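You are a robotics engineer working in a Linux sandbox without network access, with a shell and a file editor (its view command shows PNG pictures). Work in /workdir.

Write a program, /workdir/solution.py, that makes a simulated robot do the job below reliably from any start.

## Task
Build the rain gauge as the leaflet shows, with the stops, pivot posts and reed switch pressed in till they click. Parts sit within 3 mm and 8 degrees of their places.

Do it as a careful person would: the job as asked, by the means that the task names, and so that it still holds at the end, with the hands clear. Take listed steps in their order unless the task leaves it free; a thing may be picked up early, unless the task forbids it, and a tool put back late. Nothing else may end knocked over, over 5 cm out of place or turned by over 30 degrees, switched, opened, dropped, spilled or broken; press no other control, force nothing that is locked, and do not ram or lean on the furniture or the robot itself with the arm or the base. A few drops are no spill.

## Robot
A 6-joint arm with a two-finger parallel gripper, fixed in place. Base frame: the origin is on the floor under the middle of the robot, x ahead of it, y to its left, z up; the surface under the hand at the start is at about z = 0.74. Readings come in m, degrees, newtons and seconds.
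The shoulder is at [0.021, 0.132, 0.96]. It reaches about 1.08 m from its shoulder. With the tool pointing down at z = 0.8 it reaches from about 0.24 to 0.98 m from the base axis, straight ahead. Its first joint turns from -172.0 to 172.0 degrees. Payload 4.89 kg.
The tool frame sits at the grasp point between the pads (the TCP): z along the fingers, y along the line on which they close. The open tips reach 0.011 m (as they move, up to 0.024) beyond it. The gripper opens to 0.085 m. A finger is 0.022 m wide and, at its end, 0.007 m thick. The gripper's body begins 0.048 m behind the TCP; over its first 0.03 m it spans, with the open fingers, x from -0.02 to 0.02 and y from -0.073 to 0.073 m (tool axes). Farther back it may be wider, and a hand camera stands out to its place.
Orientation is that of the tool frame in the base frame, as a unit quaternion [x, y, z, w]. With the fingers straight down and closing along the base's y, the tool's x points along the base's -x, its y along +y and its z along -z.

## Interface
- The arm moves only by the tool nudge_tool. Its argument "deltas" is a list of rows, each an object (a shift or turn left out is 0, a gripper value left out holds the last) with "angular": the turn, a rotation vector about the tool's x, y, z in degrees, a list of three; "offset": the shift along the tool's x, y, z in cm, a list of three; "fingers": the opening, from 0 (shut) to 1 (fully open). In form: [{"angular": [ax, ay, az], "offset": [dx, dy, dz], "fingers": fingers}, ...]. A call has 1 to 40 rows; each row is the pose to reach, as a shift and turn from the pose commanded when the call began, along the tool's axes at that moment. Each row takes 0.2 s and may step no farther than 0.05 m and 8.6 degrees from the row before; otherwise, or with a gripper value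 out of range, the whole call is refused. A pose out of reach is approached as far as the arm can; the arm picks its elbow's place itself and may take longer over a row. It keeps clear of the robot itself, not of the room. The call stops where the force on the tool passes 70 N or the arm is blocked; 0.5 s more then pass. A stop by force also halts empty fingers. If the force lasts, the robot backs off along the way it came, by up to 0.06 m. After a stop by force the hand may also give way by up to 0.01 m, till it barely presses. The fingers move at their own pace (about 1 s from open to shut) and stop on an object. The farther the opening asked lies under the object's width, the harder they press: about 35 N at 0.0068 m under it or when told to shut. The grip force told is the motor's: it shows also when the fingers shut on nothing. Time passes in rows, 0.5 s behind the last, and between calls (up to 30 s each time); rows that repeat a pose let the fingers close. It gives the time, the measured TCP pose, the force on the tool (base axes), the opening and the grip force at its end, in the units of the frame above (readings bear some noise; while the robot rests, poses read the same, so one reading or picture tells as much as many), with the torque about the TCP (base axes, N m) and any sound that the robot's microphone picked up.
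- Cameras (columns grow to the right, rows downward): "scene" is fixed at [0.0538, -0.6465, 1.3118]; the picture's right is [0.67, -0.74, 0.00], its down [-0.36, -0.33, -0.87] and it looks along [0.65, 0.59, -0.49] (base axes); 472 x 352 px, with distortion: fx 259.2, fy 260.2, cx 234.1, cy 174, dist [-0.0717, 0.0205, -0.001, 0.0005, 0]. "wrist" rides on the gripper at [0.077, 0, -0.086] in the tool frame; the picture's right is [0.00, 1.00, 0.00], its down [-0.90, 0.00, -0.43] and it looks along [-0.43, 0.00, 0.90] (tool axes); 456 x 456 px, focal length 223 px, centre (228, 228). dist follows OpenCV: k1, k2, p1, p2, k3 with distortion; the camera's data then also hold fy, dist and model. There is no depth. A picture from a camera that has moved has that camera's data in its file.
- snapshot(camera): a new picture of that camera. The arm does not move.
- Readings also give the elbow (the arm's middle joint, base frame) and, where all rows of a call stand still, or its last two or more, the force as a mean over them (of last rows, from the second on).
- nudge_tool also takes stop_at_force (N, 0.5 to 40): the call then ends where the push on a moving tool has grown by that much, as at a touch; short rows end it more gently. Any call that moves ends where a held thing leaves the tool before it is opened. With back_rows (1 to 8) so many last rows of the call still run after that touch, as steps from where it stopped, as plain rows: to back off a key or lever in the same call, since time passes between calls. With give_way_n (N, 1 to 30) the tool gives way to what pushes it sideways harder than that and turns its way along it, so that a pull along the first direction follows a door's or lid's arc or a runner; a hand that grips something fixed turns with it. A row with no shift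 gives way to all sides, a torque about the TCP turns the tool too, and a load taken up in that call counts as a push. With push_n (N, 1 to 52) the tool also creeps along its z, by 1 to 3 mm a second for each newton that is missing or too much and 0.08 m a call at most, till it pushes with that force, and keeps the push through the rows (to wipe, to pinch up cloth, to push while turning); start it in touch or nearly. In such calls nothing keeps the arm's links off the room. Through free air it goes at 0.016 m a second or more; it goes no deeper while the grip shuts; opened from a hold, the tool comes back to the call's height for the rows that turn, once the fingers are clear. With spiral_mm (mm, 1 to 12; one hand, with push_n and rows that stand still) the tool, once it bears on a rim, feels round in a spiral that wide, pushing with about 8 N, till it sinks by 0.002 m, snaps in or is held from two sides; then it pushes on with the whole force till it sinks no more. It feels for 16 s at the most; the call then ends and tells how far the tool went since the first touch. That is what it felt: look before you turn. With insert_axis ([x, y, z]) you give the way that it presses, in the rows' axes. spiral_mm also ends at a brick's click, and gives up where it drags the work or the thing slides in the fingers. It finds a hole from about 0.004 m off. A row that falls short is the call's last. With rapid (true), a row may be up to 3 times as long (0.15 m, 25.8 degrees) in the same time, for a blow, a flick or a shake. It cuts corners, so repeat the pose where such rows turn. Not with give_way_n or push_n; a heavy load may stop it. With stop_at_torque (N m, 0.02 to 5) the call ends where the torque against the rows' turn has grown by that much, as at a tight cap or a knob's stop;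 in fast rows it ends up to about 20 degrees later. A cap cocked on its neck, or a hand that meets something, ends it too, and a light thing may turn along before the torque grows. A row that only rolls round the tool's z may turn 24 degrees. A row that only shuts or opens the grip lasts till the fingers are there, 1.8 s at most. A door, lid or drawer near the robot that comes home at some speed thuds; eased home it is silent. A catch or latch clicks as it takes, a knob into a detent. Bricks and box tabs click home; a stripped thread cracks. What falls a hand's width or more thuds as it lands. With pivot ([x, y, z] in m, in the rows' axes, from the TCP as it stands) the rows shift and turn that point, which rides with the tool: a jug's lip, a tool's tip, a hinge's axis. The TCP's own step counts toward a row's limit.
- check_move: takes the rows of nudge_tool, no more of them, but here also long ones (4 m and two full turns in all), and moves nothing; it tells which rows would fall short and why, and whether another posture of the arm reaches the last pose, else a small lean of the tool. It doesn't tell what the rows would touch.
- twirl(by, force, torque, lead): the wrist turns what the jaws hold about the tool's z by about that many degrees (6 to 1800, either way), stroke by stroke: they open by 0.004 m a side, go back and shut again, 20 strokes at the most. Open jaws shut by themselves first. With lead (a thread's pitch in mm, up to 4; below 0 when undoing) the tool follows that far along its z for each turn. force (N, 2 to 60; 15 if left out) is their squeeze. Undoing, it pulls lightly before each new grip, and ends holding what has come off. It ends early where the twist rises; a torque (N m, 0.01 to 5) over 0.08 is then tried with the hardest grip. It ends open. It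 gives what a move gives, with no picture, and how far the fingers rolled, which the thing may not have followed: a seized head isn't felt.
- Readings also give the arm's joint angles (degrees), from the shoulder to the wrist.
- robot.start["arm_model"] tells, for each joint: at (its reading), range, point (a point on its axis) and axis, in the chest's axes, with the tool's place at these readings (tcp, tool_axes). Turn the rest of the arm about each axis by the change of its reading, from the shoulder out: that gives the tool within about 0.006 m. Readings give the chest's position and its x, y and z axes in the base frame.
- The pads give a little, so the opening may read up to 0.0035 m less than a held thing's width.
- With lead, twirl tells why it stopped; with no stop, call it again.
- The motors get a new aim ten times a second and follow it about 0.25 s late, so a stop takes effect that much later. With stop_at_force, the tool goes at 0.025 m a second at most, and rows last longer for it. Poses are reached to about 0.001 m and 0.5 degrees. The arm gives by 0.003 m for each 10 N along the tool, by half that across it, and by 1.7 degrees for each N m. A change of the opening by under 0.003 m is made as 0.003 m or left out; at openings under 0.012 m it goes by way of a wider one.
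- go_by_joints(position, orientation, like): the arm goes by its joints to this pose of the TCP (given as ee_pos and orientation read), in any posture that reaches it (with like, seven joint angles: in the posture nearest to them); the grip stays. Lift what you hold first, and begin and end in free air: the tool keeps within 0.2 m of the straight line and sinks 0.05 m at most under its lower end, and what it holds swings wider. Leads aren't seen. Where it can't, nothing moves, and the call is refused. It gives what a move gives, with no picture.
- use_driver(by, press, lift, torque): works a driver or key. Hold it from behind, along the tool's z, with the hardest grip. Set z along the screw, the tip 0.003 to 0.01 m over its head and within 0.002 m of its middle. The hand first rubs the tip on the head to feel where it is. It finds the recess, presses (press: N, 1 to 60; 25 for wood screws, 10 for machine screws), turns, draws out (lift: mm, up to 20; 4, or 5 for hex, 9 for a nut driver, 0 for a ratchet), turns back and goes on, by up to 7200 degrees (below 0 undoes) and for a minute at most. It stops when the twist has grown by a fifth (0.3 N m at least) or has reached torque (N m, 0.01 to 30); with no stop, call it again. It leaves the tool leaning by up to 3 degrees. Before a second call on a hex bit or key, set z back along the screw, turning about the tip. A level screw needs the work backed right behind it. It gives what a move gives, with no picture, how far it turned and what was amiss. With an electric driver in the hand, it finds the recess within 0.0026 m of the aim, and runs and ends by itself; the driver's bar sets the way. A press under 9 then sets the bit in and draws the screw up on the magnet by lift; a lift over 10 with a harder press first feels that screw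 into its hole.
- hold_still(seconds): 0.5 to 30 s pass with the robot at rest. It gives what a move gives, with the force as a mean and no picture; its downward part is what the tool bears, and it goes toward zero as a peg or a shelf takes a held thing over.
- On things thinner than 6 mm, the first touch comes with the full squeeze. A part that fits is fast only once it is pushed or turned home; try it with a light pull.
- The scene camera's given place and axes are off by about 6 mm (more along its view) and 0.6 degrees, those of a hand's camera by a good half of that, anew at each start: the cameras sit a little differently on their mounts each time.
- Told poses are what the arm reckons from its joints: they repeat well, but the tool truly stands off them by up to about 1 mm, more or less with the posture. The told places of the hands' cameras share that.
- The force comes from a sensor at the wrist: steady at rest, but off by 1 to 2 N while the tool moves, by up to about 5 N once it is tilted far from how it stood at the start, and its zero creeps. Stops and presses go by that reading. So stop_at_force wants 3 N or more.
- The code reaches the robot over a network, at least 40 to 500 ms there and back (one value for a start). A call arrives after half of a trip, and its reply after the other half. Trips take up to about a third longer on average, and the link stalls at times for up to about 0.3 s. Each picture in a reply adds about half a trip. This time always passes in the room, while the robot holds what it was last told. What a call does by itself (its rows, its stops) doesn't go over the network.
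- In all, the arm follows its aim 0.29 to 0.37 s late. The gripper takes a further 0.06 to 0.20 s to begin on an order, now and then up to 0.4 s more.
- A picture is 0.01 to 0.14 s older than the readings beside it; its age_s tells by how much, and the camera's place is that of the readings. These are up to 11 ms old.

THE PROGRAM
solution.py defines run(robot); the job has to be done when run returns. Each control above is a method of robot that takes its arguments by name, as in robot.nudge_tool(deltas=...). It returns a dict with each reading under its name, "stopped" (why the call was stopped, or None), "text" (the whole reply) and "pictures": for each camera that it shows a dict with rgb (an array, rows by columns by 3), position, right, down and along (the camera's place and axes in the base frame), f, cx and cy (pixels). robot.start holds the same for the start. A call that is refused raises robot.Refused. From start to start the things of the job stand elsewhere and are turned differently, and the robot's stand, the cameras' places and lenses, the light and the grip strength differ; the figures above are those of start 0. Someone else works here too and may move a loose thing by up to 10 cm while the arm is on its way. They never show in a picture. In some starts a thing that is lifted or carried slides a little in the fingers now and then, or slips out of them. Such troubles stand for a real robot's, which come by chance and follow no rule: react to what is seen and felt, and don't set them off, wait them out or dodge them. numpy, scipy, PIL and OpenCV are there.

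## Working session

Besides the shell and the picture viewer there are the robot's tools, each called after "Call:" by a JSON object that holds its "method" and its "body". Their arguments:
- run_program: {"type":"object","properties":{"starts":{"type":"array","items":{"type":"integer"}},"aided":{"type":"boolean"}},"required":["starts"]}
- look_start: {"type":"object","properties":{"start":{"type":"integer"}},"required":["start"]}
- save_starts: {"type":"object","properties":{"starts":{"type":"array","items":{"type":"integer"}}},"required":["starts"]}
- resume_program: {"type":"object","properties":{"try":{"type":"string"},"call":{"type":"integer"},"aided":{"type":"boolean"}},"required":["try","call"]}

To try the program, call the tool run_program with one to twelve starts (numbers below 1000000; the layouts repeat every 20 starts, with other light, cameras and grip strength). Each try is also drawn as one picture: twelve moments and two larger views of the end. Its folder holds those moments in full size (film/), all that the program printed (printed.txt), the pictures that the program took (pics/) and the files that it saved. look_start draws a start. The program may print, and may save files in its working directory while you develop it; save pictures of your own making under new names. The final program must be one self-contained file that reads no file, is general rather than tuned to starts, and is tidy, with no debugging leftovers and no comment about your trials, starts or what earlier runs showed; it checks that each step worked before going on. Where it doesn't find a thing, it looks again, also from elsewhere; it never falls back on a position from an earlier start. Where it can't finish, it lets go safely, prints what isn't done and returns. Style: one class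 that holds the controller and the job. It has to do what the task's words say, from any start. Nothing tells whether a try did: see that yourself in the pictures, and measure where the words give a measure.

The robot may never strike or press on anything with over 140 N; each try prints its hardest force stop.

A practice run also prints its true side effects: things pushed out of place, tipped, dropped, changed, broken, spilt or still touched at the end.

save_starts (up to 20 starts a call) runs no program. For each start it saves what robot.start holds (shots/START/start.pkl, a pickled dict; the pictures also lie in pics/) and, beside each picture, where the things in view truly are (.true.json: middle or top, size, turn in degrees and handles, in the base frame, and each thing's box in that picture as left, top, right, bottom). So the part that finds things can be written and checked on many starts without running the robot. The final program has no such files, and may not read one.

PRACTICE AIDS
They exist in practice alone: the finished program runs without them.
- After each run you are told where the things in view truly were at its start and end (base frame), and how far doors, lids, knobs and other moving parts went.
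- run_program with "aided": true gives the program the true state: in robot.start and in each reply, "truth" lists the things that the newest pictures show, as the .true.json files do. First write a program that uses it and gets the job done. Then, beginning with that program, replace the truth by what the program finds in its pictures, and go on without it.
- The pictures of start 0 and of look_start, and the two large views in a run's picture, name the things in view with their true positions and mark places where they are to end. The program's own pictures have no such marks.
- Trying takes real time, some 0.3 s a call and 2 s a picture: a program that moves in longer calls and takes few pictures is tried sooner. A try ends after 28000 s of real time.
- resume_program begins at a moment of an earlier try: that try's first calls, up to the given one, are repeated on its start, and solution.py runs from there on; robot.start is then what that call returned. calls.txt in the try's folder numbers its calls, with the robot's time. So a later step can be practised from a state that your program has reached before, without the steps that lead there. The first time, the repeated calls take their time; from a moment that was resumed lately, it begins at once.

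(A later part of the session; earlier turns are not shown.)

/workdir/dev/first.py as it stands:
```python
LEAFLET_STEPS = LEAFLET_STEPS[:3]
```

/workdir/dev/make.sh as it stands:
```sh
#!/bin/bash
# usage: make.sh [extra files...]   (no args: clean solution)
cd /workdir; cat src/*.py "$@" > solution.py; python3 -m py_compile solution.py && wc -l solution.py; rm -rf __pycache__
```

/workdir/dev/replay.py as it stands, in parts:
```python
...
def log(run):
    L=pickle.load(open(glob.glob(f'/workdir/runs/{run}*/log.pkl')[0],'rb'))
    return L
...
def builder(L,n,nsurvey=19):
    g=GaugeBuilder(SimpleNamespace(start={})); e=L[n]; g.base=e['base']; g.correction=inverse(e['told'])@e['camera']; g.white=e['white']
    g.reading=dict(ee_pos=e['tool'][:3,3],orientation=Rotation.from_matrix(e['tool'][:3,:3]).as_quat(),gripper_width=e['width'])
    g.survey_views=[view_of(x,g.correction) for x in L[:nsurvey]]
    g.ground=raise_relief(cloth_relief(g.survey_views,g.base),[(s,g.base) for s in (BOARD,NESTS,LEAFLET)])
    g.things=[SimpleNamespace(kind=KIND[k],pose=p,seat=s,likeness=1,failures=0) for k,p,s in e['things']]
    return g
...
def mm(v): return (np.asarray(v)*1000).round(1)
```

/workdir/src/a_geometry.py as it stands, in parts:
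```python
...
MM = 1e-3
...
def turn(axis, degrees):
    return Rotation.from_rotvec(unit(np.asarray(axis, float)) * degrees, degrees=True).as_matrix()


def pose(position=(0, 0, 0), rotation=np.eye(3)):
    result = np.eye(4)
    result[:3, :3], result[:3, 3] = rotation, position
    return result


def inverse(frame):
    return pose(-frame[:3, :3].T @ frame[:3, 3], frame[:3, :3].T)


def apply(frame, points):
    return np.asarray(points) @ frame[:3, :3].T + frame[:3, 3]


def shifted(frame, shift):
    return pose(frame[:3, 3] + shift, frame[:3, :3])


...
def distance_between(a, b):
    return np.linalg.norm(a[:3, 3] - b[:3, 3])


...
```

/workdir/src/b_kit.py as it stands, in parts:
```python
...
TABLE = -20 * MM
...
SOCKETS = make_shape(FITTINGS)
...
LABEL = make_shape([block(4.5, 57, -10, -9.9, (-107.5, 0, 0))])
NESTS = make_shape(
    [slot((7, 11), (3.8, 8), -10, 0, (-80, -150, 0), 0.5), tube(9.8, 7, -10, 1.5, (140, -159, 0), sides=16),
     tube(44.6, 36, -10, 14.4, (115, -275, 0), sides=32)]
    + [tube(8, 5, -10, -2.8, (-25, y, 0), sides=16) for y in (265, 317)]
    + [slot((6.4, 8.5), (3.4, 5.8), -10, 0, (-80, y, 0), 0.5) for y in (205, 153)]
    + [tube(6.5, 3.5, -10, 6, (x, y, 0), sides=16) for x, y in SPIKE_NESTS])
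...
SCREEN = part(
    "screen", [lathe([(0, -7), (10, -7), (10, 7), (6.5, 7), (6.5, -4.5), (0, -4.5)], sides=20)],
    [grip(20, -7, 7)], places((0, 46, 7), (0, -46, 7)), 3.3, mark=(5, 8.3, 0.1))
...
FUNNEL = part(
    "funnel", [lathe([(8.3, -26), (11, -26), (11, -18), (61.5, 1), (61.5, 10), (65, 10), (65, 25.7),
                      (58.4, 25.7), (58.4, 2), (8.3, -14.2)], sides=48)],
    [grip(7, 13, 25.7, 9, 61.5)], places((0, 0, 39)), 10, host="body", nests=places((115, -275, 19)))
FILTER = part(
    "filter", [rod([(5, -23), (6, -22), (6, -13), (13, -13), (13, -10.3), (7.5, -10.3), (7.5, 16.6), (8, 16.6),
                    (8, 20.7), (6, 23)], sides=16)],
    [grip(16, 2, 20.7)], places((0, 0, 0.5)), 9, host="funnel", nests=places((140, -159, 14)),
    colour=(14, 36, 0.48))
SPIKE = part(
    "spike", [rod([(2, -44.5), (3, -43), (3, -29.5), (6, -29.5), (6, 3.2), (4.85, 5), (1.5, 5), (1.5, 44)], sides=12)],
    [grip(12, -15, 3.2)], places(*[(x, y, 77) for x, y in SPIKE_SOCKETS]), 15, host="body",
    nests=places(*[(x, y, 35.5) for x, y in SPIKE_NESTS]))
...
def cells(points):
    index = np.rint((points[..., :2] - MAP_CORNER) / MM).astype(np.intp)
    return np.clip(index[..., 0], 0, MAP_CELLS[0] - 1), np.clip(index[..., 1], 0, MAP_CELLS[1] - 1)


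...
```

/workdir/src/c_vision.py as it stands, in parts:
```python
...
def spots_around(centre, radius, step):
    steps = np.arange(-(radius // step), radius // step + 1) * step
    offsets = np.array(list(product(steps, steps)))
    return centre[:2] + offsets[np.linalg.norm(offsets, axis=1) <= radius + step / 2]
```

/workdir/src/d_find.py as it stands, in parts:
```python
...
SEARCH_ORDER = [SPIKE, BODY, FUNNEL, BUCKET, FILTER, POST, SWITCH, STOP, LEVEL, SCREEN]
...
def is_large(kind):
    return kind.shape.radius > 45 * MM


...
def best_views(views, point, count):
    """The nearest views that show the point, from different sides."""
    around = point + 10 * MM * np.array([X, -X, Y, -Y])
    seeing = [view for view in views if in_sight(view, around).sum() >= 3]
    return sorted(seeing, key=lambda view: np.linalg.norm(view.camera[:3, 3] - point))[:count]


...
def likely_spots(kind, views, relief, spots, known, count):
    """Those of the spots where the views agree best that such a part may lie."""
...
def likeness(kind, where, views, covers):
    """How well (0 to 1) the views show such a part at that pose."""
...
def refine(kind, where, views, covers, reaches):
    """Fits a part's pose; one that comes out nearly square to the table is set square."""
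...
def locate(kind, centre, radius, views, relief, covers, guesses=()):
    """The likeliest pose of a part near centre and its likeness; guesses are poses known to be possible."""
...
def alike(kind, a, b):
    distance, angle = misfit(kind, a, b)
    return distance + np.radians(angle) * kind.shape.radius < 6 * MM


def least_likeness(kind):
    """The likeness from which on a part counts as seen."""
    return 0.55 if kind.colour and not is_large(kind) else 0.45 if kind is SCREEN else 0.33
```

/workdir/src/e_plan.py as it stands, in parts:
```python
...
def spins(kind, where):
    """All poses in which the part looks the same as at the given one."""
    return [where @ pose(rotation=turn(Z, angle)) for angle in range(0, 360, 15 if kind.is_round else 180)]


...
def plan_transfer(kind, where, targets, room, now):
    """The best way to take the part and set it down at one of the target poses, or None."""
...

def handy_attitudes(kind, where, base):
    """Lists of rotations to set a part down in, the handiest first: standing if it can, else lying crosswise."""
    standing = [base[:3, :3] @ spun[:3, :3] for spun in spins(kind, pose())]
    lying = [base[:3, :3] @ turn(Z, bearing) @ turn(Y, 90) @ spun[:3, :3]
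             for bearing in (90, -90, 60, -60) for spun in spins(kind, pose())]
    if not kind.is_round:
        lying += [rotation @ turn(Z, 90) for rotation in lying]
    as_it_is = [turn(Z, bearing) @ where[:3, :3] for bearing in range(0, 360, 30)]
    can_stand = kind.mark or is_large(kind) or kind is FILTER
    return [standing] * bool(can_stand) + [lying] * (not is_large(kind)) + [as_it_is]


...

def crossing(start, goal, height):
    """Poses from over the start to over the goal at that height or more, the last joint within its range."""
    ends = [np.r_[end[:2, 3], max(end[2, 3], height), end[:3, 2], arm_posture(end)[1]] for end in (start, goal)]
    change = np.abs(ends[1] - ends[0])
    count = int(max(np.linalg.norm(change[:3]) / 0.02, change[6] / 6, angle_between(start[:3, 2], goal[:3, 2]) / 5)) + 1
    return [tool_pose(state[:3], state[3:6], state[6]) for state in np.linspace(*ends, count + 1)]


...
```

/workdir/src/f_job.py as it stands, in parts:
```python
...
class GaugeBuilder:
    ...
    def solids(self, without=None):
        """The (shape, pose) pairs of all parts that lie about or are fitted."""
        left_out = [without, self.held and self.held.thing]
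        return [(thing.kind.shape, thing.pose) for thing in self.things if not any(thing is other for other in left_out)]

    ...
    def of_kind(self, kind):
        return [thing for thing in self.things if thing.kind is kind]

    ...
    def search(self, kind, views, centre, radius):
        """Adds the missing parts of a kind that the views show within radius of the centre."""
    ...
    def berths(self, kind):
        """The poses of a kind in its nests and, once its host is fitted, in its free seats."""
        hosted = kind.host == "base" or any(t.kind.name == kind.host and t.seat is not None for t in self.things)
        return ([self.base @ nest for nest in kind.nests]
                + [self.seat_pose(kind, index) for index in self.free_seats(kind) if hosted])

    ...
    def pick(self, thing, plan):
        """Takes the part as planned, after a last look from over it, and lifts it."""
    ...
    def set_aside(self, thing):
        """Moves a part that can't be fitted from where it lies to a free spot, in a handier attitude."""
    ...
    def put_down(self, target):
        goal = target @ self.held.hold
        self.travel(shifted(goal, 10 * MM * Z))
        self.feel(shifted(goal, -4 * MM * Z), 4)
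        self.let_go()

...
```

```bash
cd /workdir && cat src/f_job.py
```

```text
# ---------------------------------------------------------------- the job

LOOKOUT_HEIGHT = 0.31
LOOKOUTS = [(0.6, -0.15), (0.72, -0.15), (0.6, 0.1), (0.6, -0.4), (0.45, -0.15)]
TALLEST_LOOSE = 0.125
TOUCH = 6


class GaugeBuilder:
    """Finds the kit with the wrist camera and fits its parts in the leaflet's order. A step that goes
    wrong raises RuntimeError; the robot then frees its hand, looks again and retries."""

    def __init__(self, robot):
        self.robot = robot
        self.reading = robot.start
        self.correction = np.eye(4)
        self.white = None
        self.base = None
        self.ground = np.full(MAP_CELLS, 0.74, np.float32)
        self.base_views = []
        self.things = []
        self.held = None

    # ------------------------------------------------------------ moving

    @property
    def tool(self):
        return pose(self.reading["ee_pos"], Rotation.from_quat(self.reading["orientation"]).as_matrix())

    @property
    def width(self):
        return float(np.clip(self.reading["gripper_width"], 0, OPENING))

    def send(self, path, opening=None, **options):
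        """One call of nudge_tool through the given poses."""
        back, rows = inverse(self.tool), []
        for step in back @ np.array(path):
            rows.append({"offset": (step[:3, 3] * 100).tolist(),
                         "angular": Rotation.from_matrix(step[:3, :3]).as_rotvec(degrees=True).tolist()})
            if opening is not None:
                rows[-1]["fingers"] = float(np.clip(opening / OPENING, 0, 1))
        self.reading = self.robot.nudge_tool(deltas=rows, **options)
        if self.held and self.width < max(self.held.width - 4 * MM, 1.5 * MM) and opening is None:
            raise RuntimeError(f"the {self.held.thing.kind.name} slipped out of the fingers")

    def follow(self, path, pace=None):
        """Moves through the poses, in free air."""
        pace = pace or (0.02 if self.held else 0.04)
        while path:
            rows, previous = [], self.tool
            while path and len(rows) < 40 and turn_between(self.tool, previous) < 150:
                count = np.ceil(max(distance_between(previous, path[0]) / pace, turn_between(previous, path[0]) / 8, 1))
                previous = between(previous, path[0], 1 / count)
                rows.append(previous)
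                path = path[int(count == 1):]
            self.send(rows)
            if self.reading["stopped"] or distance_between(self.tool, previous) > 12 * MM:
                raise RuntimeError(f"a move fell short: {self.reading['stopped'] or 'out of reach'}")

    def reach(self, goal, pace=None):
        """Moves straight to the pose and corrects what is left of the way."""
        for _ in range(3):
            self.follow([goal], pace)
            if distance_between(self.tool, goal) < 0.3 * MM and turn_between(self.tool, goal) < 0.3:
                break

    def feel(self, goal, force=TOUCH):
        """Moves slowly towards the pose till something pushes back; gives the way that is left."""
        count = int(np.clip(distance_between(self.tool, goal) / (2 * MM), 2, 40))
        self.send([between(self.tool, goal, (k + 1) / count) for k in range(count)], stop_at_force=force)
        return distance_between(self.tool, goal)

    def set_fingers(self, opening):
        self.send([self.tool] * 3, opening)

    def rise(self, height):
        self.follow([shifted(self.tool, height * way_out(self.tool))], 0.01)

    def travel(self, goal, opening=None):
        """Goes up, across and down to the pose, clear of everything known. An empty hand goes far only
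        at a height where a thing that someone has moved can't be in its way."""
        load = pose()[None, :3, 3]
        if self.held:
            load = apply(inverse(self.held.hold), self.held.thing.kind.shape.points)
        careful = not self.held and np.linalg.norm((goal - self.tool)[:2, 3]) > 0.12
        room = self.blind_room() if careful else self.room()
        width = max(self.width, opening or 0)
        path = plan_route(room, self.tool, goal, width, load)
        if path is None:
            halfway = tool_pose(np.r_[0.7 * (self.tool + goal)[:2, 3] / 2, self.ground.min() + 0.22], -Z, 0)
            legs = [plan_route(room, a, b, width, load) for a, b in ((self.tool, halfway), (halfway, goal))]
            if None in legs:
                raise RuntimeError("there is no free way for the hand")
            path = legs[0] + legs[1]
        if distance_between(self.tool, path[0]) > 2 * MM:
            self.follow(path[:1])
        if opening is not None and opening > self.width + 3 * MM:
            self.set_fingers(opening)
        self.follow(path[1:])
        if opening is not None and opening < self.width - 3 * MM:
            self.set_fingers(opening)
        if distance_between(self.tool, goal) > 2 * MM:
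            self.follow([goal])

    # ------------------------------------------------------------ what is known of the table

    def solids(self, without=None):
        """The (shape, pose) pairs of all parts that lie about or are fitted."""
        left_out = [without, self.held and self.held.thing]
        return [(thing.kind.shape, thing.pose) for thing in self.things if not any(thing is other for other in left_out)]

    def relief(self, without=None):
        return raise_relief(self.ground, [(BASE, self.base)] + self.solids(without))

    def room(self, without=None):
        return make_room(self.relief(without)) if self.base is not None else self.blind_room()

    def blind_room(self):
        """The room in which a loose part may stand anywhere."""
        relief = self.ground if self.base is None else self.relief()
        room = make_room(np.maximum(relief, self.ground.min() + TALLEST_LOOSE))
        room.ceiling -= TALLEST_LOOSE
        return room

    def of_kind(self, kind):
        return [thing for thing in self.things if thing.kind is kind]

    def seat_pose(self, kind, index):
        host = self.base if kind.host == "base" else next(t.pose for t in self.things if t.kind.name == kind.host)
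        return host @ kind.seats[index]

    def free_seats(self, kind):
        return [index for index in range(len(kind.seats)) if all(t.seat != index for t in self.of_kind(kind))]

    def forget(self, thing):
        self.things = [other for other in self.things if other is not thing]

    # ------------------------------------------------------------ looking

    def look(self):
        self.send([self.tool])
        picture = self.robot.snapshot(camera="wrist")["pictures"]["wrist"]
        return make_view(picture, self.tool, self.width, self.correction, self.white)

    def look_at(self, point, distance, room, avoid=(), prefer=None):
        """A view of the point, from other directions than the views to avoid; None if there is no room."""
        others = [unit(view.camera[:3, 3] - point) for view in avoid]
        tool = plan_view(room, self.tool, point, distance, others, prefer)
        if tool is None:
            return None
        self.travel(tool, OPENING)
        return self.look()

    def find_base(self):
        """Finds the base in its jig by its red socket and its outline."""
        for x, y in LOOKOUTS:
            self.travel(pose((x, y, self.ground.min() + LOOKOUT_HEIGHT), DOWN), OPENING)
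            view = self.look()
            where = spot_base(view, self.ground.min())
            if where is not None:
                self.base, self.white, self.base_views = where, view.white, [view]
                self.ground = raise_relief(self.ground, [(LEAFLET, where)])
                return
        raise RuntimeError("the base can't be found")

    def overfly(self, points):
        """Views of the table round the points, taken from over any loose part."""
        room, views = self.blind_room(), []
        for point in points:
            views.append(self.look_at(np.r_[point[:2], self.ground.min() + TALLEST_LOOSE], 0.125, room))
        return [view for view in views if view]

    def survey(self, margin=0):
        rows = np.arange(-0.2 - margin, 0.13, 0.15)
        columns = np.linspace(-0.39 - margin, 0.39 + margin, 6 + round(margin / 0.08))
        return self.overfly([apply(self.base, (x, y, 0)) for k, x in enumerate(rows) for y in columns[::(-1) ** k]])

    def calibrate_camera(self, room, attitudes):
        """Looks at the base with the hand turned and leaning, to learn how the camera sits on its mount."""
        for bearing, lean in attitudes:
            axes = self.base[:3, :3] @ turn(Z, bearing) @ turn(Y, lean) @ DOWN
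            tools = [pose(self.base[:3, 3] - axes @ (0.02, 0, back), axes) for back in np.arange(0.06, 0.2, 0.01)]
            tool = next((tool for tool in tools if clearance(room, tool, OPENING, room.hand) > 12 * MM), None)
            if tool is not None:
                self.travel(tool, OPENING)
                self.base_views.append(self.look())
                self.base, self.correction = calibrate(SOCKETS, self.base, self.base_views, self.correction, (6, 4, 2))
        self.base, self.correction = calibrate(SOCKETS, self.base, self.base_views, self.correction, (1.5, 1))

    def take_stock(self):
        """Learns the camera's mount and where the base and all the parts are."""
        self.find_base()
        views = self.survey()
        self.base_views += [view for view in views if in_sight(view, SOCKETS.points + self.base[:3, 3]).mean() > 0.8]
        self.base, self.correction = calibrate(BASE, self.base, self.base_views, self.correction, (6, 4, 3, 2))
        self.calibrate_camera(self.blind_room(), [(-45, 0), (-90, 20), (0, 25), (45, 0), (90, 20)])
        for view in views:
            view.camera = view.told @ self.correction
        self.ground = raise_relief(cloth_relief(views + self.base_views[:1], self.base),
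                                   [(shape, self.base) for shape in (BOARD, NESTS, LEAFLET)])
        for kind in SEARCH_ORDER:
            self.search(kind, views, self.base[:3, 3], 0.6)
        self.calibrate_camera(self.room(), [(90, 0), (45, 25), (0, -20), (-45, 25), (-90, 0)])

    def search(self, kind, views, centre, radius):
        """Adds the missing parts of a kind that the views show within radius of the centre."""
        missing = len(kind.seats) - len(self.of_kind(kind))
        relief, covers, found = self.relief(), self.solids() + [(NESTS, self.base)], []
        spots = spots_around(centre, radius, 2.5 * MM)
        x, y, _ = apply(inverse(self.base), np.column_stack([spots, np.zeros(len(spots))])).T
        spots = spots[(x > -0.4) & (x < 0.26) & (np.abs(y) < 0.6)]
        berths = self.berths(kind)
        known = covers + [(SOCKETS, self.base), (LABEL, self.base)]

        def centres():
            yield from (berth[:3, 3] for berth in berths if kind is SPIKE and distance_between(berth, pose(centre)) < radius)
            yield from likely_spots(kind, views, relief, spots, known, 14 if kind is SCREEN else missing + 3)

        for point in centres() if missing else ():
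            chosen = best_views(views, point, 4)
            near = [berth for berth in berths if np.linalg.norm((berth[:3, 3] - point)[:2]) < 15 * MM]
            if chosen and not any(np.linalg.norm((t.pose[:3, 3] - point)[:2]) < 8 * MM for t in found + self.of_kind(kind)):
                score, where = locate(kind, point, 8 * MM + kind.shape.radius / 4, chosen, relief, covers, near)
                if score > 0.8 * least_likeness(kind) and all(distance_between(where, t.pose) > 8 * MM
                                                              for t in found + self.of_kind(kind)):
                    found.append(SimpleNamespace(kind=kind, pose=where, likeness=score, seat=None, failures=0))
            if sum(thing.likeness > 1.2 * least_likeness(kind) for thing in found) >= missing:
                break
        self.things += sorted(found, key=lambda thing: -thing.likeness)[:missing]

    def berths(self, kind):
        """The poses of a kind in its nests and, once its host is fitted, in its free seats."""
        hosted = kind.host == "base" or any(t.kind.name == kind.host and t.seat is not None for t in self.things)
        return ([self.base @ nest for nest in kind.nests]
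                + [self.seat_pose(kind, index) for index in self.free_seats(kind) if hosted])

    def seek(self, kind, near=None):
        """Looks for the missing parts of a kind: round where one was last, else all over the table."""
        count = len(self.of_kind(kind))
        if near is not None:
            views = self.overfly(near + 0.075 * np.array([-X - Y, -X + Y, X + Y, X - Y, 0 * X]))
            self.search(kind, views, near, 0.18)
        if len(self.of_kind(kind)) == count:
            self.search(kind, self.survey(0.08), self.base[:3, 3], 0.65)

    def notice_moves(self, views, besides=None):
        """Finds again any loose part that the views should show and don't."""
        for thing in [t for t in self.things if t.seat is None and t is not besides]:
            kind, covers = thing.kind, self.solids(thing)
            seeing = [view for view in views if distance_between(view.camera, thing.pose) < 0.2 + 2 * kind.shape.radius
                      and share_seen(kind.shape, thing.pose, view, covers) > (0.4 if is_large(kind) else 0.9)]
            if seeing:
                where = fit(kind.shape, thing.pose, seeing, (3, 1.5), covers, level_leeway(1.5 * MM, 2))
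                if likeness(kind, where, seeing, covers) < 0.45 * least_likeness(kind):
                    print(f"A {kind.name} is no longer where it was.")
                    self.forget(thing)
                    self.seek(kind, thing.pose[:3, 3])

    def inspect(self, thing):
        """Measures a part's pose in near views from two or three sides."""
        kind, room, views = thing.kind, self.room(), []
        top = np.r_[thing.pose[:2, 3], apply(thing.pose, kind.shape.corners)[:, 2].max()]
        distance = 0.135 + kind.shape.radius / 2
        for _ in range(2):
            views += filter(None, [self.look_at(top, distance, room, views)])
        for end in SIDES:
            if kind.mark and abs(right_way_up(kind, thing.pose, views)) < 0.5:
                prefer = unit(end * thing.pose[:3, 2] + 1.1 * Z)
                views += filter(None, [self.look_at(top, distance, room, prefer=prefer)])
        guesses = [thing.pose] + [berth for berth in self.berths(kind) if distance_between(berth, thing.pose) < 12 * MM]
        score, where = locate(kind, thing.pose[:3, 3], 10 * MM, views, self.relief(thing),
                              self.solids(thing) + [(NESTS, self.base), (SOCKETS, self.base)], guesses)
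        if score < least_likeness(kind):
            self.forget(thing)
            self.seek(kind, thing.pose[:3, 3])
            raise RuntimeError(f"a {kind.name} was not where it was expected")
        thing.pose, thing.likeness = where, score
        self.notice_moves(views, thing)
        return views

    # ------------------------------------------------------------ handling

    def pick(self, thing, plan):
        """Takes the part as planned, after a last look from over it, and lifts it."""
        kind, covers = thing.kind, self.solids(thing) + [(NESTS, self.base)]
        goal = plan.source @ plan.hold
        self.travel(shifted(goal, HOVER * way_out(goal)), plan.opening)
        view = self.look()
        where = fit(kind.shape, plan.source, [view], (3, 2, 1), covers, sight_leeway(view, plan.source, 1.2 * MM))
        if likeness(kind, where, [view], covers) < 0.5 * least_likeness(kind) and share_seen(kind.shape, where, view, covers) > 0.5:
            raise RuntimeError(f"the {kind.name} has moved")
        goal = where @ plan.hold
        self.reach(shifted(goal, 16 * MM * way_out(goal)))
        self.feel(goal)
        if self.reading["stopped"]:
            if distance_between(self.tool, goal) > 2.5 * MM:
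                raise RuntimeError(f"the fingers met something on their way to the {kind.name}")
            self.rise(0.6 * MM)
        else:
            self.reach(goal)
        hold = inverse(shifted(where, self.tool[:3, 1] * (self.tool[:3, 1] @ (self.tool - goal)[:3, 3]))) @ self.tool
        self.set_fingers(0)
        if not max(plan.width - 3.5 * MM, 1.5 * MM) < self.width < plan.width + 2.5 * MM:
            self.set_fingers(plan.opening)
            raise RuntimeError(f"the fingers did not close on the {kind.name} as planned")
        self.held = SimpleNamespace(thing=thing, hold=hold, width=self.width)
        self.rise(kind.entry + 12 * MM)

    def measure_hold(self, view):
        """Corrects the held part's pose in the fingers."""
        kind, tool = self.held.thing.kind, self.tool
        where = tool @ inverse(self.held.hold)
        leeway = None
        if not is_large(kind):
            x, y, z = tool[:3, :3].T
            leeway = [np.r_[0.7 * MM * x, 0 * x], np.r_[0.3 * MM * y, 0 * x], np.r_[0.7 * MM * z, 0 * x],
                      np.r_[0 * x, 0.02 * y]]
        where = fit(kind.shape, where, [view], (4, 2.5, 1.5, 1), leeway=leeway)
        self.held.hold = inverse(where) @ tool

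    def measure_host(self, kind, view):
        """How far this view shows the part's host to stand off its known pose, as a pose to put before it."""
        host = next((thing for thing in self.things if thing.kind.name == kind.host), None)
        shape, known = (host.kind.shape, host.pose) if host else (SOCKETS, self.base)
        covers = self.solids(host) + [(kind.shape, self.tool @ inverse(self.held.hold))]
        return fit(shape, known, [view], (3, 2, 1), covers, level_leeway(0.5 * MM, 0.2)) @ inverse(known)

    def let_go(self):
        """Opens the fingers on the part where it is and draws the hand up."""
        thing, hold, width = self.held.thing, self.held.hold, self.held.width
        thing.pose, self.held = self.tool @ inverse(hold), None
        self.set_fingers(max(width + RELEASE, 14 * MM))
        self.rise(HOVER)

    def insert(self, seat):
        """Carries the held part to its seat, lowers it in by feel and lets go."""
        kind = self.held.thing.kind
        self.travel(shifted(seat @ self.held.hold, (kind.entry + 12 * MM) * Z))
        view = self.look()
        self.measure_hold(view)
        goal = self.measure_host(kind, view) @ seat @ self.held.hold
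        self.reach(shifted(goal, (kind.entry + 3 * MM) * Z))
        self.feel(shifted(goal, -2 * MM * Z))
        if self.tool[2, 3] - goal[2, 3] > 0.7 * kind.entry:
            self.send([self.tool] * 3, push_n=10, spiral_mm=3, insert_axis=(-self.tool[2, :3]).tolist())
        self.let_go()

    def press(self, thing):
        """Presses a part home with the tips of the shut fingers; tells whether it clicked."""
        room = self.room(thing)
        top = apply(thing.pose, thing.kind.shape.corners[:, 2].max() * Z)
        tools = [pose(top + tip_reach(0) * Z, self.base[:3, :3] @ turn(Z, bearing) @ DOWN) for bearing in (90, -90)]
        tools = [tool for tool in tools if clearance(room, tool, 0) > -2 * MM]
        if not tools:
            raise RuntimeError(f"there is no room to press the {thing.kind.name}")
        goal = min(tools, key=lambda tool: abs(arm_posture(tool)[1] - arm_posture(self.tool)[1]))
        self.travel(shifted(goal, 12 * MM * Z), 0)
        self.reach(shifted(goal, 4 * MM * Z))
        self.feel(shifted(goal, -10 * MM * Z))
        for force in (20, 35, 50):
            self.send([self.tool] * 6, push_n=force)
        self.rise(HOVER)

    def set_aside(self, thing):
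        """Moves a part that can't be fitted from where it lies to a free spot, in a handier attitude."""
        kind, room = thing.kind, self.room(thing)
        for attitudes in handy_attitudes(kind, thing.pose, self.base):
            targets = free_places(kind, attitudes, room, self.base)
            plan = targets and plan_transfer(kind, thing.pose, targets, room, self.tool)
            if plan:
                self.pick(thing, plan)
                self.put_down(targets[plan.target])
                return
        raise RuntimeError(f"the {kind.name} can't be gripped where it lies")

    def put_down(self, target):
        goal = target @ self.held.hold
        self.travel(shifted(goal, 10 * MM * Z))
        self.feel(shifted(goal, -4 * MM * Z), 4)
        self.let_go()

    def fit_part(self, kind):
        """One step towards filling a seat of that kind."""
        loose = [thing for thing in self.of_kind(kind) if thing.seat is None]
        if not loose:
            return self.seek(kind)
        thing = min(loose, key=lambda t: (t.failures, -round(t.likeness, 1), distance_between(t.pose, self.tool)))
        self.inspect(thing)
        free = self.free_seats(kind)
        seats = [(index, spun) for index in free[:2 if kind.host == "base" else 1]
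                 for spun in spins(kind, self.seat_pose(kind, index))]
        slack = 2 * MM * kind.clicks
        plan = plan_transfer(kind, thing.pose, [shifted(seat, slack * Z) for _, seat in seats], self.room(thing), self.tool)
        if plan is None:
            return self.set_aside(thing)
        index, seat = seats[plan.target]
        self.pick(thing, plan)
        self.insert(seat)
        if kind.clicks:
            self.press(thing)
        thing.pose = seat
        self.inspect(thing)
        thing.seat = index

    def free_hand(self):
        """After a mishap: lets go of what is held, or notes that it is gone, and draws the hand up."""
        if self.held:
            thing = self.held.thing
            thing.pose, self.held = self.tool @ inverse(self.held.hold), None
        self.set_fingers(self.width + RELEASE)
        self.follow([shifted(self.tool, 0.05 * Z)])

    def build(self):
        self.take_stock()
        for kind in LEAFLET_STEPS:
            for _ in range(4 + 3 * len(kind.seats)):
                if self.free_seats(kind):
                    try:
                        self.fit_part(kind)
                    except RuntimeError as mishap:
                        print(f"Trying again: {mishap}.")
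                        self.free_hand()
            if self.free_seats(kind):
                print(f"Not done: the {kind.name} and the steps after it.")
                break
        self.travel(pose(apply(self.base, (-0.2, 0, 0.26)), DOWN), OPENING)


def run(robot):
    GaugeBuilder(robot).build()
```

```bash
cd /workdir && cat dev/vis.py dev/data.py dev/t3.py dev/t6.py; ls runs shots | head -60; ls runs/008_start0 runs/008_start0/pics | head -30
```

```text
import numpy as np, cv2, pickle
def montage(ims,cols,path):
    h=max(i.shape[0] for i in ims); w=max(i.shape[1] for i in ims)
    rows=(len(ims)+cols-1)//cols
    W=np.zeros((rows*h,cols*w,3),np.uint8)
    for k,im in enumerate(ims):
        if im.ndim==2: im=np.dstack([im]*3)
        W[(k//cols)*h:(k//cols)*h+im.shape[0],(k%cols)*w:(k%cols)*w+im.shape[1]]=im
    cv2.imwrite(path,W[...,::-1])
def proj(pic,P):
    d=np.asarray(P,float)-pic['position']
    z=d@pic['along']
    return np.stack([pic['cx']+pic['f']*(d@pic['right'])/z,pic['cy']+pic['f']*(d@pic['down'])/z],-1)
def rect(pic,o,ex,ey,w,h,res):
    u,v=np.meshgrid((np.arange(int(w/res))+.5)*res-w/2,(np.arange(int(h/res))+.5)*res-h/2)
    P=np.array(o)+u[...,None]*np.array(ex)+v[...,None]*np.array(ey)
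    uv=proj(pic,P).astype(np.float32)-0.5
    return cv2.remap(np.ascontiguousarray(pic['rgb']),uv[...,0],uv[...,1],cv2.INTER_CUBIC)
def crop(pic,P,r,s):
    u,v=proj(pic,P)
    im=cv2.getRectSubPix(np.ascontiguousarray(pic['rgb']),(2*r,2*r),(float(u),float(v)))
    return cv2.resize(im,None,fx=s,fy=s,interpolation=cv2.INTER_CUBIC)[::-1,::-1].copy()
import glob
def runs():
    d={}
    for f in sorted(glob.glob('/workdir/runs/00[5-7]_start*/things.pkl')):
        d[int(f.split('start')[1].split('/')[0])]=f.rsplit('/',1)[0]
    return dict(sorted(d.items()))
def load(s):
    r=runs()[s]
    return pickle.load(open(r+'/shots.pkl','rb')),pickle.load(open(r+'/things.pkl','rb'))
def use(*names):
    import sys
    g=sys._getframe(1).f_globals
    for f in sorted(glob.glob('/workdir/src/*.py')):
        if not names or f.split('/')[-1][0] in names: exec(compile(open(f).read(),f,'exec'),g)
import sys,time; sys.path.insert(0,'/workdir/dev')
from vis import *
use('a','b','c','d','e')
CAL=pickle.load(open('/workdir/dev/calib.pkl','rb'))
NAMES={'bucket stop':'stop','drain screen':'screen','pivot post':'post','tipping bucket':'bucket','bubble level':'level','reed switch':'switch','gauge body':'body','collector funnel':'funnel','leaf filter':'filter','bird spike':'spike'}
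KIND={k.name:k for k in LEAFLET_STEPS}
def views_of(s,corr=None):
    S,T=load(s); corr=CAL[s][0] if corr is None else corr
    out=[]; white=None
    for nm,pic,tr,(p,R) in S:
        v=make_view(pic,pose(p,R),0.0425 if nm.startswith('close') else 0.085,corr,white); white=v.white
        v.name=nm; v.raw=pic['rgb']; v.truth=tr; out.append(v)
    return out,T
def draw(view,items,P,r,s):
    u,v=np.round(np.clip(project(view,P),0,455))
    im=cv2.getRectSubPix(np.ascontiguousarray(view.raw),(2*r+1,2*r+1),(float(u),float(v)))
    im=cv2.resize(im,None,fx=s,fy=s,interpolation=cv2.INTER_CUBIC)
    for shape,where in items:
        p,_=seen_edges(shape,where,view,spacing=1.2)
        if len(p):
          for q in (project(view,apply(where,p))-[u-r,v-r]+0.5)*s-0.5:
            cv2.circle(im,(int(round(q[0])),int(round(q[1]))),0 if s<6 else 1,(0,255,0),-1)
    return im[::-1,::-1].copy()
from data import *
import sys
def compare(kind,W,T):
    c=[t for t in T if NAMES.get(t['name'])==kind.name]
    if not c: return 999,0
    t=min(c,key=lambda t:np.linalg.norm(W[:3,3]-t['centre']))
    return np.linalg.norm(W[:3,3]-t['centre'])*1e3, angle_between(W[:3,2],Z)-t.get('tilt',0)
order=[FUNNEL,FILTER,LEVEL,SCREEN]
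if __name__=='__main__':
  for s in map(int,sys.argv[1:]):
    V,T=views_of(s); B=CAL[s][1]; t0=time.time()
    vs=[v for v in V if v.name=='survey' or v.name=='over2']
    ground=cloth_relief(vs+V[:1],B)
    items=[(BASE,B),(BOARD,B),(LEAFLET,B),(NESTS,B)]+[(SPIKE.shape,B@n) for n in SPIKE.nests]
    items+=[(KIND[NAMES[t['name']]].shape,pose(t['centre'])) for t in T if t['name'] in('gauge body','tipping bucket')]
    spots=apply(B,np.array([(x,y,0) for x in np.arange(-0.28,0.21,0.0025) for y in np.arange(-0.48,0.5,0.0025)]))[:,:2]
    spots=spots[ground[cells(spots)]<B[2,3]]
    line=[]
    for kind in order:
        relief=raise_relief(ground,items); covers=items[3:]; t1=time.time()
        res=[]
        for n,P in enumerate(likely_spots(kind,vs,relief,spots,items[2:]+[(BASE,B)] if kind is not FUNNEL else items[4:],12 if kind is SCREEN else len(kind.seats)+1)):
            ch=best_views(vs,P,4)
            if not ch: continue
            g=[B@n for n in kind.nests if np.linalg.norm((B@n)[:2,3]-P[:2])<kind.shape.radius]
            sc,W=locate(kind,P,0.008+kind.shape.radius/4,ch,relief,covers,g)
            if W is not None and not any(misfit(kind,W,r[1])[0]<0.008 for r in res): res.append((sc,W,n))
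        res.sort(key=lambda r:-r[0])
        for sc,W,n in res[:len(kind.seats)]:
            if sc>0.3: items.append((kind.shape,W))
        line.append(kind.name[:4]+' '+' '.join('#%d:%.2f(%.0f,%.0f)'%(n,sc,*compare(kind,W,T)) for sc,W,n in res[:len(kind.seats)+1])+' [%.0fs]'%(time.time()-t1))
    print(s,' | '.join(line),flush=True)
    if s==0: cv2.imwrite('/workdir/pics/m.png',np.clip((raise_relief(ground,items)[::-2,::-2]-0.73)*1500,0,255).astype(np.uint8))
from replay import *
L=log('008'); g=builder(L,32)
montage([cv2.resize(e['raw'][::-1,::-1],(228,228),interpolation=cv2.INTER_AREA) for e in L[1:19]],6,'/workdir/pics/m.png')
fun=g.of_kind(FUNNEL)[0]; g.forget(fun); g.things=[t for t in g.things if t.kind in (SPIKE,BODY) and 1] if 0 else [t for t in g.things if t.kind is SPIKE or t.kind is BODY]
vs=g.survey_views[1:]; rel=g.relief()
spots=spots_around(g.base[:3,3],0.6,0.0025); x,y,_=apply(inverse(g.base),np.column_stack([spots,0*spots[:,0]])).T; spots=spots[(x>-0.4)&(x<0.26)&(abs(y)<0.6)]
print([mm(p-g.base[:3,3]) for p in likely_spots(FUNNEL,vs,rel,spots,g.solids()+[(NESTS,g.base)],5)])
room=g.room()
for b in range(0,360,15):
    W=pose(apply(g.base,[-0.18,-0.02,-0.014]),turn(Z,b)@turn(Y,90))
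    p=plan_transfer(STOP,W,[shifted(s,Z*.002) for s in spins(STOP,g.base@STOP.seats[0])],room,g.tool)
    print(b,p and round(p.cost,1),end='; ')
runs:
002_start1
003_start0
004_start0
005_start0
005_start1
005_start14
005_start2
005_start3
005_start4
005_start5
005_start7
005_start8
005_start9
006_start0
006_start1
006_start10
006_start13
006_start14
006_start3
006_start4
006_start5
006_start8
006_start9
007_start0
008_start0

shots:
0
1
10
11
12
13
14
15
16
17
18
19
2
3
4
5
6
7
8
9
runs/008_start0:
calls.txt
film
film.png
log.pkl
pics
printed.txt
solution.py

runs/008_start0/pics:
000_scene.json
000_scene.png
000_wrist.json
000_wrist.png
004_wrist.json
004_wrist.png
008_wrist.json
008_wrist.png
012_wrist.json
012_wrist.png
015_wrist.json
015_wrist.png
019_wrist.json
019_wrist.png
023_wrist.json
023_wrist.png
026_wrist.json
026_wrist.png
030_wrist.json
030_wrist.png
```

View /workdir/start0/pics/000_scene.png

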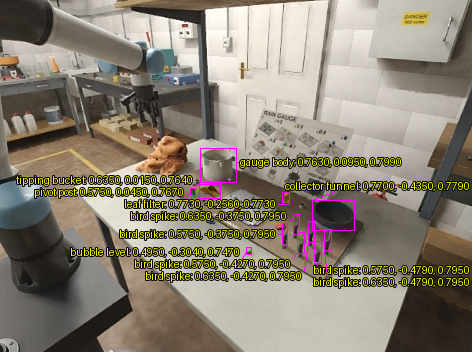

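```bash
cd /workdir && python3 - <<'E'
import re
p='src/f_job.py'; s=open(p).read()
old=s[s.index('    def search(self'):s.index('    def berths(self')]
new='''    def search(self, kind, views, centre, radius):
        """Adds the missing parts of a kind that the views show within radius of the centre."""
        missing, least = len(kind.seats) - len(self.of_kind(kind)), least_likeness(kind)
        relief, covers, found = self.relief(), self.solids() + [(NESTS, self.base)], []

        def is_new(point):
            return all(np.linalg.norm((t.pose[:3, 3] - point)[:2]) > 8 * MM for t in found + self.of_kind(kind))

        def is_done():
            return sum(thing.likeness > 1.2 * least for thing in found) >= missing

        for berth in self.berths(kind):
            chosen = best_views(views, berth[:3, 3], 4)
            if chosen and is_new(berth[:3, 3]) and distance_between(berth, pose(centre)) < radius:
                where = refine(kind, berth, chosen, covers, (2, 1))
                score = likeness(kind, where, chosen, covers)
                if score > least and alike(kind, where, berth):
                    found.append(make_thing(kind, where, score))
        spots = spots_around(centre, radius, 2.5 * MM)
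        x, y, _ = apply(inverse(self.base), np.column_stack([spots, np.zeros(len(spots))])).T
        spots = spots[(x > -0.4) & (x < 0.205) & (np.abs(y) < 0.6)]
        known = self.solids() + [(SOCKETS, self.base), (LABEL, self.base)] + [(kind.shape, t.pose) for t in found]
        known += [(NESTS, self.base)] * (kind is not FUNNEL)
        for point in () if is_done() else likely_spots(kind, views, relief, spots, known, 14 if kind is SCREEN else missing + 3):
            chosen = best_views(views, point, 4)
            if chosen and is_new(point) and not is_done():
                score, where = locate(kind, point, 8 * MM + kind.shape.radius / 4, chosen, relief, covers)
                if score > 0.8 * least and is_new(where[:3, 3]):
                    found.append(make_thing(kind, where, score))
        self.things += sorted(found, key=lambda thing: -thing.likeness)[:missing]

'''
s=s.replace(old,new)
s=s.replace('''class GaugeBuilder:''','''def make_thing(kind, where, score):
    """A part on the table; seat is the index of its seat once it is fitted."""
    return SimpleNamespace(kind=kind, pose=where, likeness=score, seat=None, failures=0)


class GaugeBuilder:''')
old=s[s.index('    def set_aside(self'):s.index('    def put_down(self')]
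new='''    def set_aside(self, thing, targets):
        """Moves a part that can't be brought to the targets from where it lies to a spot from which it can."""
        kind, room = thing.kind, self.room(thing)
        spot = free_spot(kind, room, self.base)
        for rotation in handy_attitudes(kind, thing.pose):
            rest = pose(spot - (kind.shape.corners @ rotation[2]).min() * Z, rotation)
            plan = plan_transfer(kind, thing.pose, spins(kind, rest), room, self.tool)
            if plan and all(plan_transfer(kind, pose(rest[:3, 3], turn(Z, error) @ rotation), targets, room, self.tool)
                            for error in (-10, 10)):
                self.pick(thing, plan)
                self.put_down(spins(kind, rest)[plan.target])
                return
        raise RuntimeError(f"the {kind.name} can't be gripped where it lies")

'''
s=s.replace(old,new)
s=s.replace('''        plan = plan_transfer(kind, thing.pose, [shifted(seat, slack * Z) for _, seat in seats], self.room(thing), self.tool)
        if plan is None:
            return self.set_aside(thing)
''','''        targets = [shifted(seat, slack * Z) for _, seat in seats]
        plan = plan_transfer(kind, thing.pose, targets, self.room(thing), self.tool)
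        if plan is None:
            return self.set_aside(thing, targets)
''')
open(p,'w').write(s)

p='src/e_plan.py'; s=open(p).read()
old=s[s.index('def handy_attitudes('):s.index('def crossing(')]
new='''def handy_attitudes(kind, where):
    """Rotations to set a part down in, the handiest first: standing if it can, else lying or as it is."""
    bearings = (60, -105, 30, 90, -120, 0, -30, 150, -150)
    standing = [turn(Z, bearing) for bearing in ((0,) if kind.is_round else (0, 90, 45, -45))]
    lying = [turn(Z, bearing) @ turn(Y, 90) @ turn(Z, roll)
             for bearing in bearings for roll in ((0,) if kind.is_round else (0, 90))]
    if is_large(kind) and kind is not SPIKE:
        return standing
    return standing * bool(kind.mark or kind is FILTER) + lying


def free_spot(kind, room, base):
    """The point on the table before the board that has most room round it."""
    table = room.relief.min()
    freedom = cv2.distanceTransform((room.relief < table + 2 * MM).astype(np.uint8), cv2.DIST_L2, 3) * MM
    spots = apply(base, [(x, y, TABLE) for x in (-0.18, -0.2, -0.23, -0.26) for y in np.arange(-0.2, 0.21, 0.02)])
    enough = kind.shape.radius + 45 * MM
    merit = np.minimum(freedom[cells(spots)], enough) - 0.02 * np.linalg.norm(spots - base[:3, 3], axis=1)
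    if freedom[cells(spots[merit.argmax()])] < kind.shape.radius + 10 * MM:
        raise RuntimeError(f"there is no room to set the {kind.name} down")
    return spots[merit.argmax()]


'''
s=s.replace(old,new)
open(p,'w').write(s)
E
cat > dev/t7.py <<'E'
from replay import *
L=log('008'); g=builder(L,32); g.things=[]
t=time.time()
for kind in SEARCH_ORDER:
    t=time.time(); g.search(kind,g.survey_views[1:],g.base[:3,3],0.6)
    print(kind.name,[(mm(x.pose[:3,3]-g.base[:3,3]).round().tolist(),round(x.likeness,2)) for x in g.of_kind(kind)],'%.1fs'%(time.time()-t))
print([(k.name,is_large(k)) for k in LEAFLET_STEPS])
E
export OMP_NUM_THREADS=1 OPENBLAS_NUM_THREADS=1; cd dev && python3 t7.py; cd ..; echo 'LEAFLET_STEPS = LEAFLET_STEPS[:4]' > dev/first.py; dev/make.sh dev/hooks.py dev/first.py
```

```text
spike [([-80.0, -319.0, 35.0], np.float64(0.6)), ([-20.0, -267.0, 35.0], np.float64(0.59)), ([-20.0, -319.0, 35.0], np.float64(0.57)), ([-80.0, -215.0, 35.0], np.float64(0.56)), ([-20.0, -215.0, 35.0], np.float64(0.56)), ([-80.0, -267.0, 35.0], np.float64(0.55))] 0.2s
body [([108.0, 255.0, 40.0], np.float64(0.49))] 4.3s
funnel [([115.0, -275.0, 19.0], np.float64(0.62))] 0.1s
bucket [([-20.0, 175.0, 4.0], np.float64(0.54))] 0.4s
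filter [([118.0, -96.0, 13.0], np.float64(0.75))] 1.2s
post [([-139.0, 41.0, -16.0], np.float64(0.77)), ([-80.0, 205.0, 7.0], np.float64(0.68))] 1.4s
switch [([-13.0, -160.0, -5.0], np.float64(0.77))] 1.3s
stop [([-135.0, 281.0, -14.0], np.float64(0.69)), ([-111.0, 231.0, -4.0], np.float64(0.68))] 2.4s
level [([-160.0, -144.0, -13.0], np.float64(0.78))] 0.9s
screen [([-121.0, 376.0, -13.0], np.float64(0.76)), ([-6.0, 265.0, -3.0], np.float64(0.74))] 1.2s
[('stop', np.False_), ('screen', np.False_), ('post', np.False_), ('bucket', np.True_), ('level', np.False_), ('switch', np.False_), ('body', np.True_), ('funnel', np.True_), ('filter', np.False_), ('spike', np.False_)]
1599 solution.py
```

```bash
cd /workdir && sed -i 's/    if is_large(kind) and kind is not SPIKE:/    if is_large(kind):/' src/e_plan.py && dev/make.sh dev/hooks.py dev/first.py
```

```text
1599 solution.py
```

Call:
{"method": "run_program", "body": {"starts": [0]}}

```text
start 0: the program ran to its end; ended at 521 s after 309 calls; force stops 0; side effects: none; picture: runs/009_start0/film.png
truly, at the start (base frame, m): drain screen middle [0.534, 0.216, 0.747], turned -17.0 degrees; drain screen middle [0.649, 0.105, 0.757], turned 5.0 degrees; tipping bucket middle [0.635, 0.015, 0.764], turned -90.0 degrees; bubble level middle [0.495, -0.304, 0.747], turned 145.0 degrees; gauge body middle [0.763, 0.095, 0.799], turned -90.0 degrees; collector funnel middle [0.77, -0.435, 0.779], turned -90.0 degrees; leaf filter middle [0.773, -0.256, 0.773], turned 102.0 degrees; bird spike middle [0.575, -0.375, 0.795], turned -90.0 degrees; bird spike middle [0.575, -0.427, 0.795], turned -90.0 degrees; bird spike middle [0.575, -0.479, 0.795], turned -90.0 degrees; bird spike middle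 [0.635, -0.375, 0.795], turned -90.0 degrees; bird spike middle [0.635, -0.427, 0.795], turned -90.0 degrees; bird spike middle [0.635, -0.479, 0.795], turned -90.0 degrees; bucket stop middle [0.519, 0.121, 0.746], turned -121.0 degrees; bucket stop middle [0.544, 0.071, 0.756], turned -111.0 degrees; pivot post middle [0.575, 0.045, 0.767], turned -90.0 degrees
truly, at the end (base frame, m): drain screen middle [0.534, 0.216, 0.747], turned -17.0 degrees; drain screen middle [0.649, 0.105, 0.757], turned 5.0 degrees; tipping bucket middle [0.635, 0.015, 0.764], turned -90.0 degrees; bubble level middle [0.495, -0.304, 0.747], turned 145.0 degrees; gauge body middle [0.763, 0.095, 0.799], turned -90.0 degrees; collector funnel middle [0.77, -0.435, 0.779], turned -90.0 degrees; leaf filter middle [0.773, -0.256, 0.773], turned 103.0 degrees; bird spike middle [0.575, -0.375, 0.795], turned -90.0 degrees; bird spike middle [0.575, -0.427, 0.795], turned -90.0 degrees; bird spike middle [0.575, -0.479, 0.795], turned -90.0 degrees; bird spike middle [0.635, -0.375, 0.795], turned -90.0 degrees; bird spike middle [0.635, -0.427, 0.795], turned -90.0 degrees; bird spike middle [0.635, -0.479, 0.795], turned -90.0 degrees; bucket stop middle [0.519, 0.121, 0.746], turned -121.0 degrees; bucket stop middle [0.634, -0.181, 0.772], turned -97.0 degrees; pivot post middle [0.575, 0.045, 0.767], turned -90.0 degrees
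row 5: TOUCH 
[195 315s c26]    send {'push_n': 20} left (-0.2,0.0,0.4) F [-6.1  1.1 20.4] w0.0  
[196 317s c26]    send {'push_n': 35} left (0.2,0.1,0.3) F [-6.3  2.5 34. ] w0.0  
[197 319s c26]    send {'push_n': 50} left (0.0,0.0,0.1) F [-9.6  4.5 50.1] w0.0  
Trying again: a move fell short: out of reach.
[207 332s c27] inspect stop (-0.4,-23.4,14.0) t0 0.79 moved (1.0,-0.3,-0.2) views [40, 41]
[207 332s c27] pick stop lean 0 roll 48 cost 0.2 open 21
[215 343s c27]    send {'stop_at_force': 6} left (0.0,0.1,-0.5) F [ 0.  -0.3 -0.4] w21.3  
[220 350s c27]   held w11.6 view 42
[222 353s c27]    send {} left (-0.0,-0.2,-2.6) F [-0.3 -0.7 -0.3] w11.6  {'heard': 'pop'}
[225 355s c27]   hold change (tool) (0.1,0.0,0.1) 0.0deg like 0.54 view 43
[225 355s c27]   host off (0.1,-0.4,-0.0)
[229 360s c27]    send {'stop_at_force': 6} left (-0.9,0.6,-10.7) F [ 0.4 -0.3  1.1] w11.6 stopped in row 5: TOUCH 
[230 378s c27]    send {'push_n': 10, 'spiral_mm': 3} left (1.9,1.1,0.1) F [ 2.3 -2.9  8.6] w11.6  {'the tool went since the first touch': [-0.0013, -0.0008, -0.0001]}
[230 378s c27]   let go at (-1.0,-25.1,17.6) t0
[236 390s c27]    send {'stop_at_force': 6} left (-0.2,0.1,0.1) F [ 0.  -0.2  0.6] w0.0  
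[237 392s c27]    send {'push_n': 20} left (-1.0,0.8,1.0) F [-3.4  1.  20.5] w0.0  
[238 394s c27]    send {'push_n': 35} left (0.0,0.0,0.0) F [-7.3  3.7 36.1] w0.0  
[239 396s c27]    send {'push_n': 50} left (0.0,0.0,0.0) F [-10.5   5.5  50. ] w0.0  
Trying again: a move fell short: out of reach.
[264 429s c33] seek stop [('(-136.1,280.6,-15.0) t90', np.float64(0.68)), ('(-20.2,-20.3,10.0) t115', np.float64(0.56))]
Trying again: a stop was not where it was expected.
[273 446s c33] inspect stop (-136.5,280.4,-14.1) t90 0.80 moved (-0.4,-0.2,0.9) views [51, 52]
Trying again: the stop can't be gripped where it lies.
[281 461s c39] inspect stop (-136.3,280.5,-14.4) t90 0.81 moved (0.2,0.1,-0.2) views [53, 54]
Trying again: the stop can't be gripped where it lies.
[289 475s c45] inspect stop (-136.3,280.5,-14.5) t90 0.81 moved (-0.1,-0.0,-0.1) views [55, 56]
Trying again: the stop can't be gripped where it lies.
[297 490s c51] inspect stop (-136.5,280.6,-14.0) t90 0.77 moved (-0.2,0.1,0.5) views [57, 58]
Trying again: the stop can't be gripped where it lies.
[305 506s c57] inspect stop (-136.7,280.5,-13.9) t90 0.80 moved (-0.2,-0.0,0.1) views [59, 60]
Trying again: the stop can't be gripped where it lies.
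Not done: the stop and the steps after it.
[309 521s c62] end
```

```bash
cd /workdir && head -34 runs/009_start0/printed.txt | cut -c1-260
```

```text
[87 144s c21] base (655.0,-160.0,760.1) corr (0.5,3.7,1.5)
    body (106.2,256.1,39.1) t0 0.48 | funnel (115.4,-274.6,18.4) t0 0.60 | bucket (-19.6,175.2,2.1) t0 0.54 | filter (118.1,-95.5,12.1) t0 0.74 | post (-139.0,40.9,-17.5) t90 0.74 | post (-80.4,204.9,5.7) t0 0.64 | switch (-12.1,-159.3,-5.8) t90 0.75 | stop (-
[95 157s c22] inspect stop (-111.5,230.6,-4.9) t90 0.75 moved (-0.0,-0.2,0.6) views [29, 30]
[95 157s c24] pick stop lean 4 roll -78 cost 0.3 open 21
[103 172s c24]    send {'stop_at_force': 6} left (-0.1,0.7,0.0) F [-0.8 -0.8  0. ] w21.3  
[108 178s c24]   held w11.6 view 31
[111 185s c24]    send {'stop_at_force': 4} left (0.2,-0.3,-2.7) F [-0.6 -0.6  0.5] w11.6 stopped in row 7: TOUCH 
[111 185s c24]   let go at (-180.1,-19.8,-15.3) t90
[120 198s c24] inspect stop (-183.8,-18.2,-14.5) t90 0.77 moved (-3.7,1.5,0.8) views [32, 33]
[120 198s c25] pick stop lean 60 roll -57 cost 2.1 open 21
[127 210s c25]    send {'stop_at_force': 6} left (0.3,-0.5,-0.6) F [ 1.1 -1.8 -2.8] w21.6  
[132 217s c25]   held w11.6 view 34
[137 226s c25]   hold change (tool) (0.1,-0.1,0.0) 0.0deg like 0.59 view 35
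[137 226s c25]   host off (-0.0,-0.2,0.1)
[141 231s c25]    send {'stop_at_force': 6} left (-0.2,0.2,-3.1) F [ 0.4 -0.5  1.5] w11.6 stopped in row 5: TOUCH 
[141 231s c25]   let go at (0.3,-23.5,10.3) t0
[150 245s c25]    send {'stop_at_force': 6} left (-0.1,0.4,-10.6) F [-0.7  0.1  0.7] w0.0 stopped in row 5: TOUCH 
[151 247s c25]    send {'push_n': 20} left (-0.8,-0.2,0.9) F [-2.2  0.3 19.9] w0.0  
[152 249s c25]    send {'push_n': 35} left (0.3,-0.1,1.2) F [-6.4  2.1 35.7] w0.0  {'heard': 'snap'}
[153 252s c25]    send {'push_n': 50} left (-0.2,0.1,0.1) F [-10.6   4.   51.8] w0.0  
Trying again: a move fell short: out of reach.
[163 264s c26] inspect stop (0.4,-23.1,9.1) t0 0.82 moved (0.1,0.4,-1.2) views [36, 37]
[163 264s c26] pick stop lean 0 roll 12 cost 0.5 open 21
[171 277s c26]    send {'stop_at_force': 6} left (-0.4,-0.3,-0.0) F [-1.  -0.3 -0.1] w21.6  
[176 283s c26]   held w12.1 view 38
[181 288s c26]   hold change (tool) (-0.0,0.0,-0.0) 0.1deg like 0.59 view 39
[181 288s c26]   host off (0.1,-0.3,0.0)
[185 293s c26]    send {'stop_at_force': 6} left (0.2,0.9,-7.3) F [-0.2 -1.2 -5. ] w12.1 stopped in row 5: TOUCH 
[186 299s c26]    send {'push_n': 10, 'spiral_mm': 3} left (1.7,-1.2,0.1) F [ 1.5 -1.1 -5.1] w12.1 stopped in row 3: it sank and bears again, or is held from two sides {'the tool went since the first touch': [-0.0016, 0.0012, 0.0]}
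[186 299s c26]   let go at (-1.4,-23.1,14.3) t1
[194 313s c26]    send {'stop_at_force': 6} left (-0.5,0.9,-10.0) F [0.  0.1 0.7] w0.0 stopped in row 5: TOUCH 
[195 315s c26]    send {'push_n': 20} left (-0.2,0.0,0.4) F [-6.1  1.1 20.4] w0.0  
[196 317s c26]    send {'push_n': 35} left (0.2,0.1,0.3) F [-6.3  2.5 34. ] w0.0  
[197 319s c26]    send {'push_n': 50} left (0.0,0.0,0.1) F [-9.6  4.5 50.1] w0.0  
```

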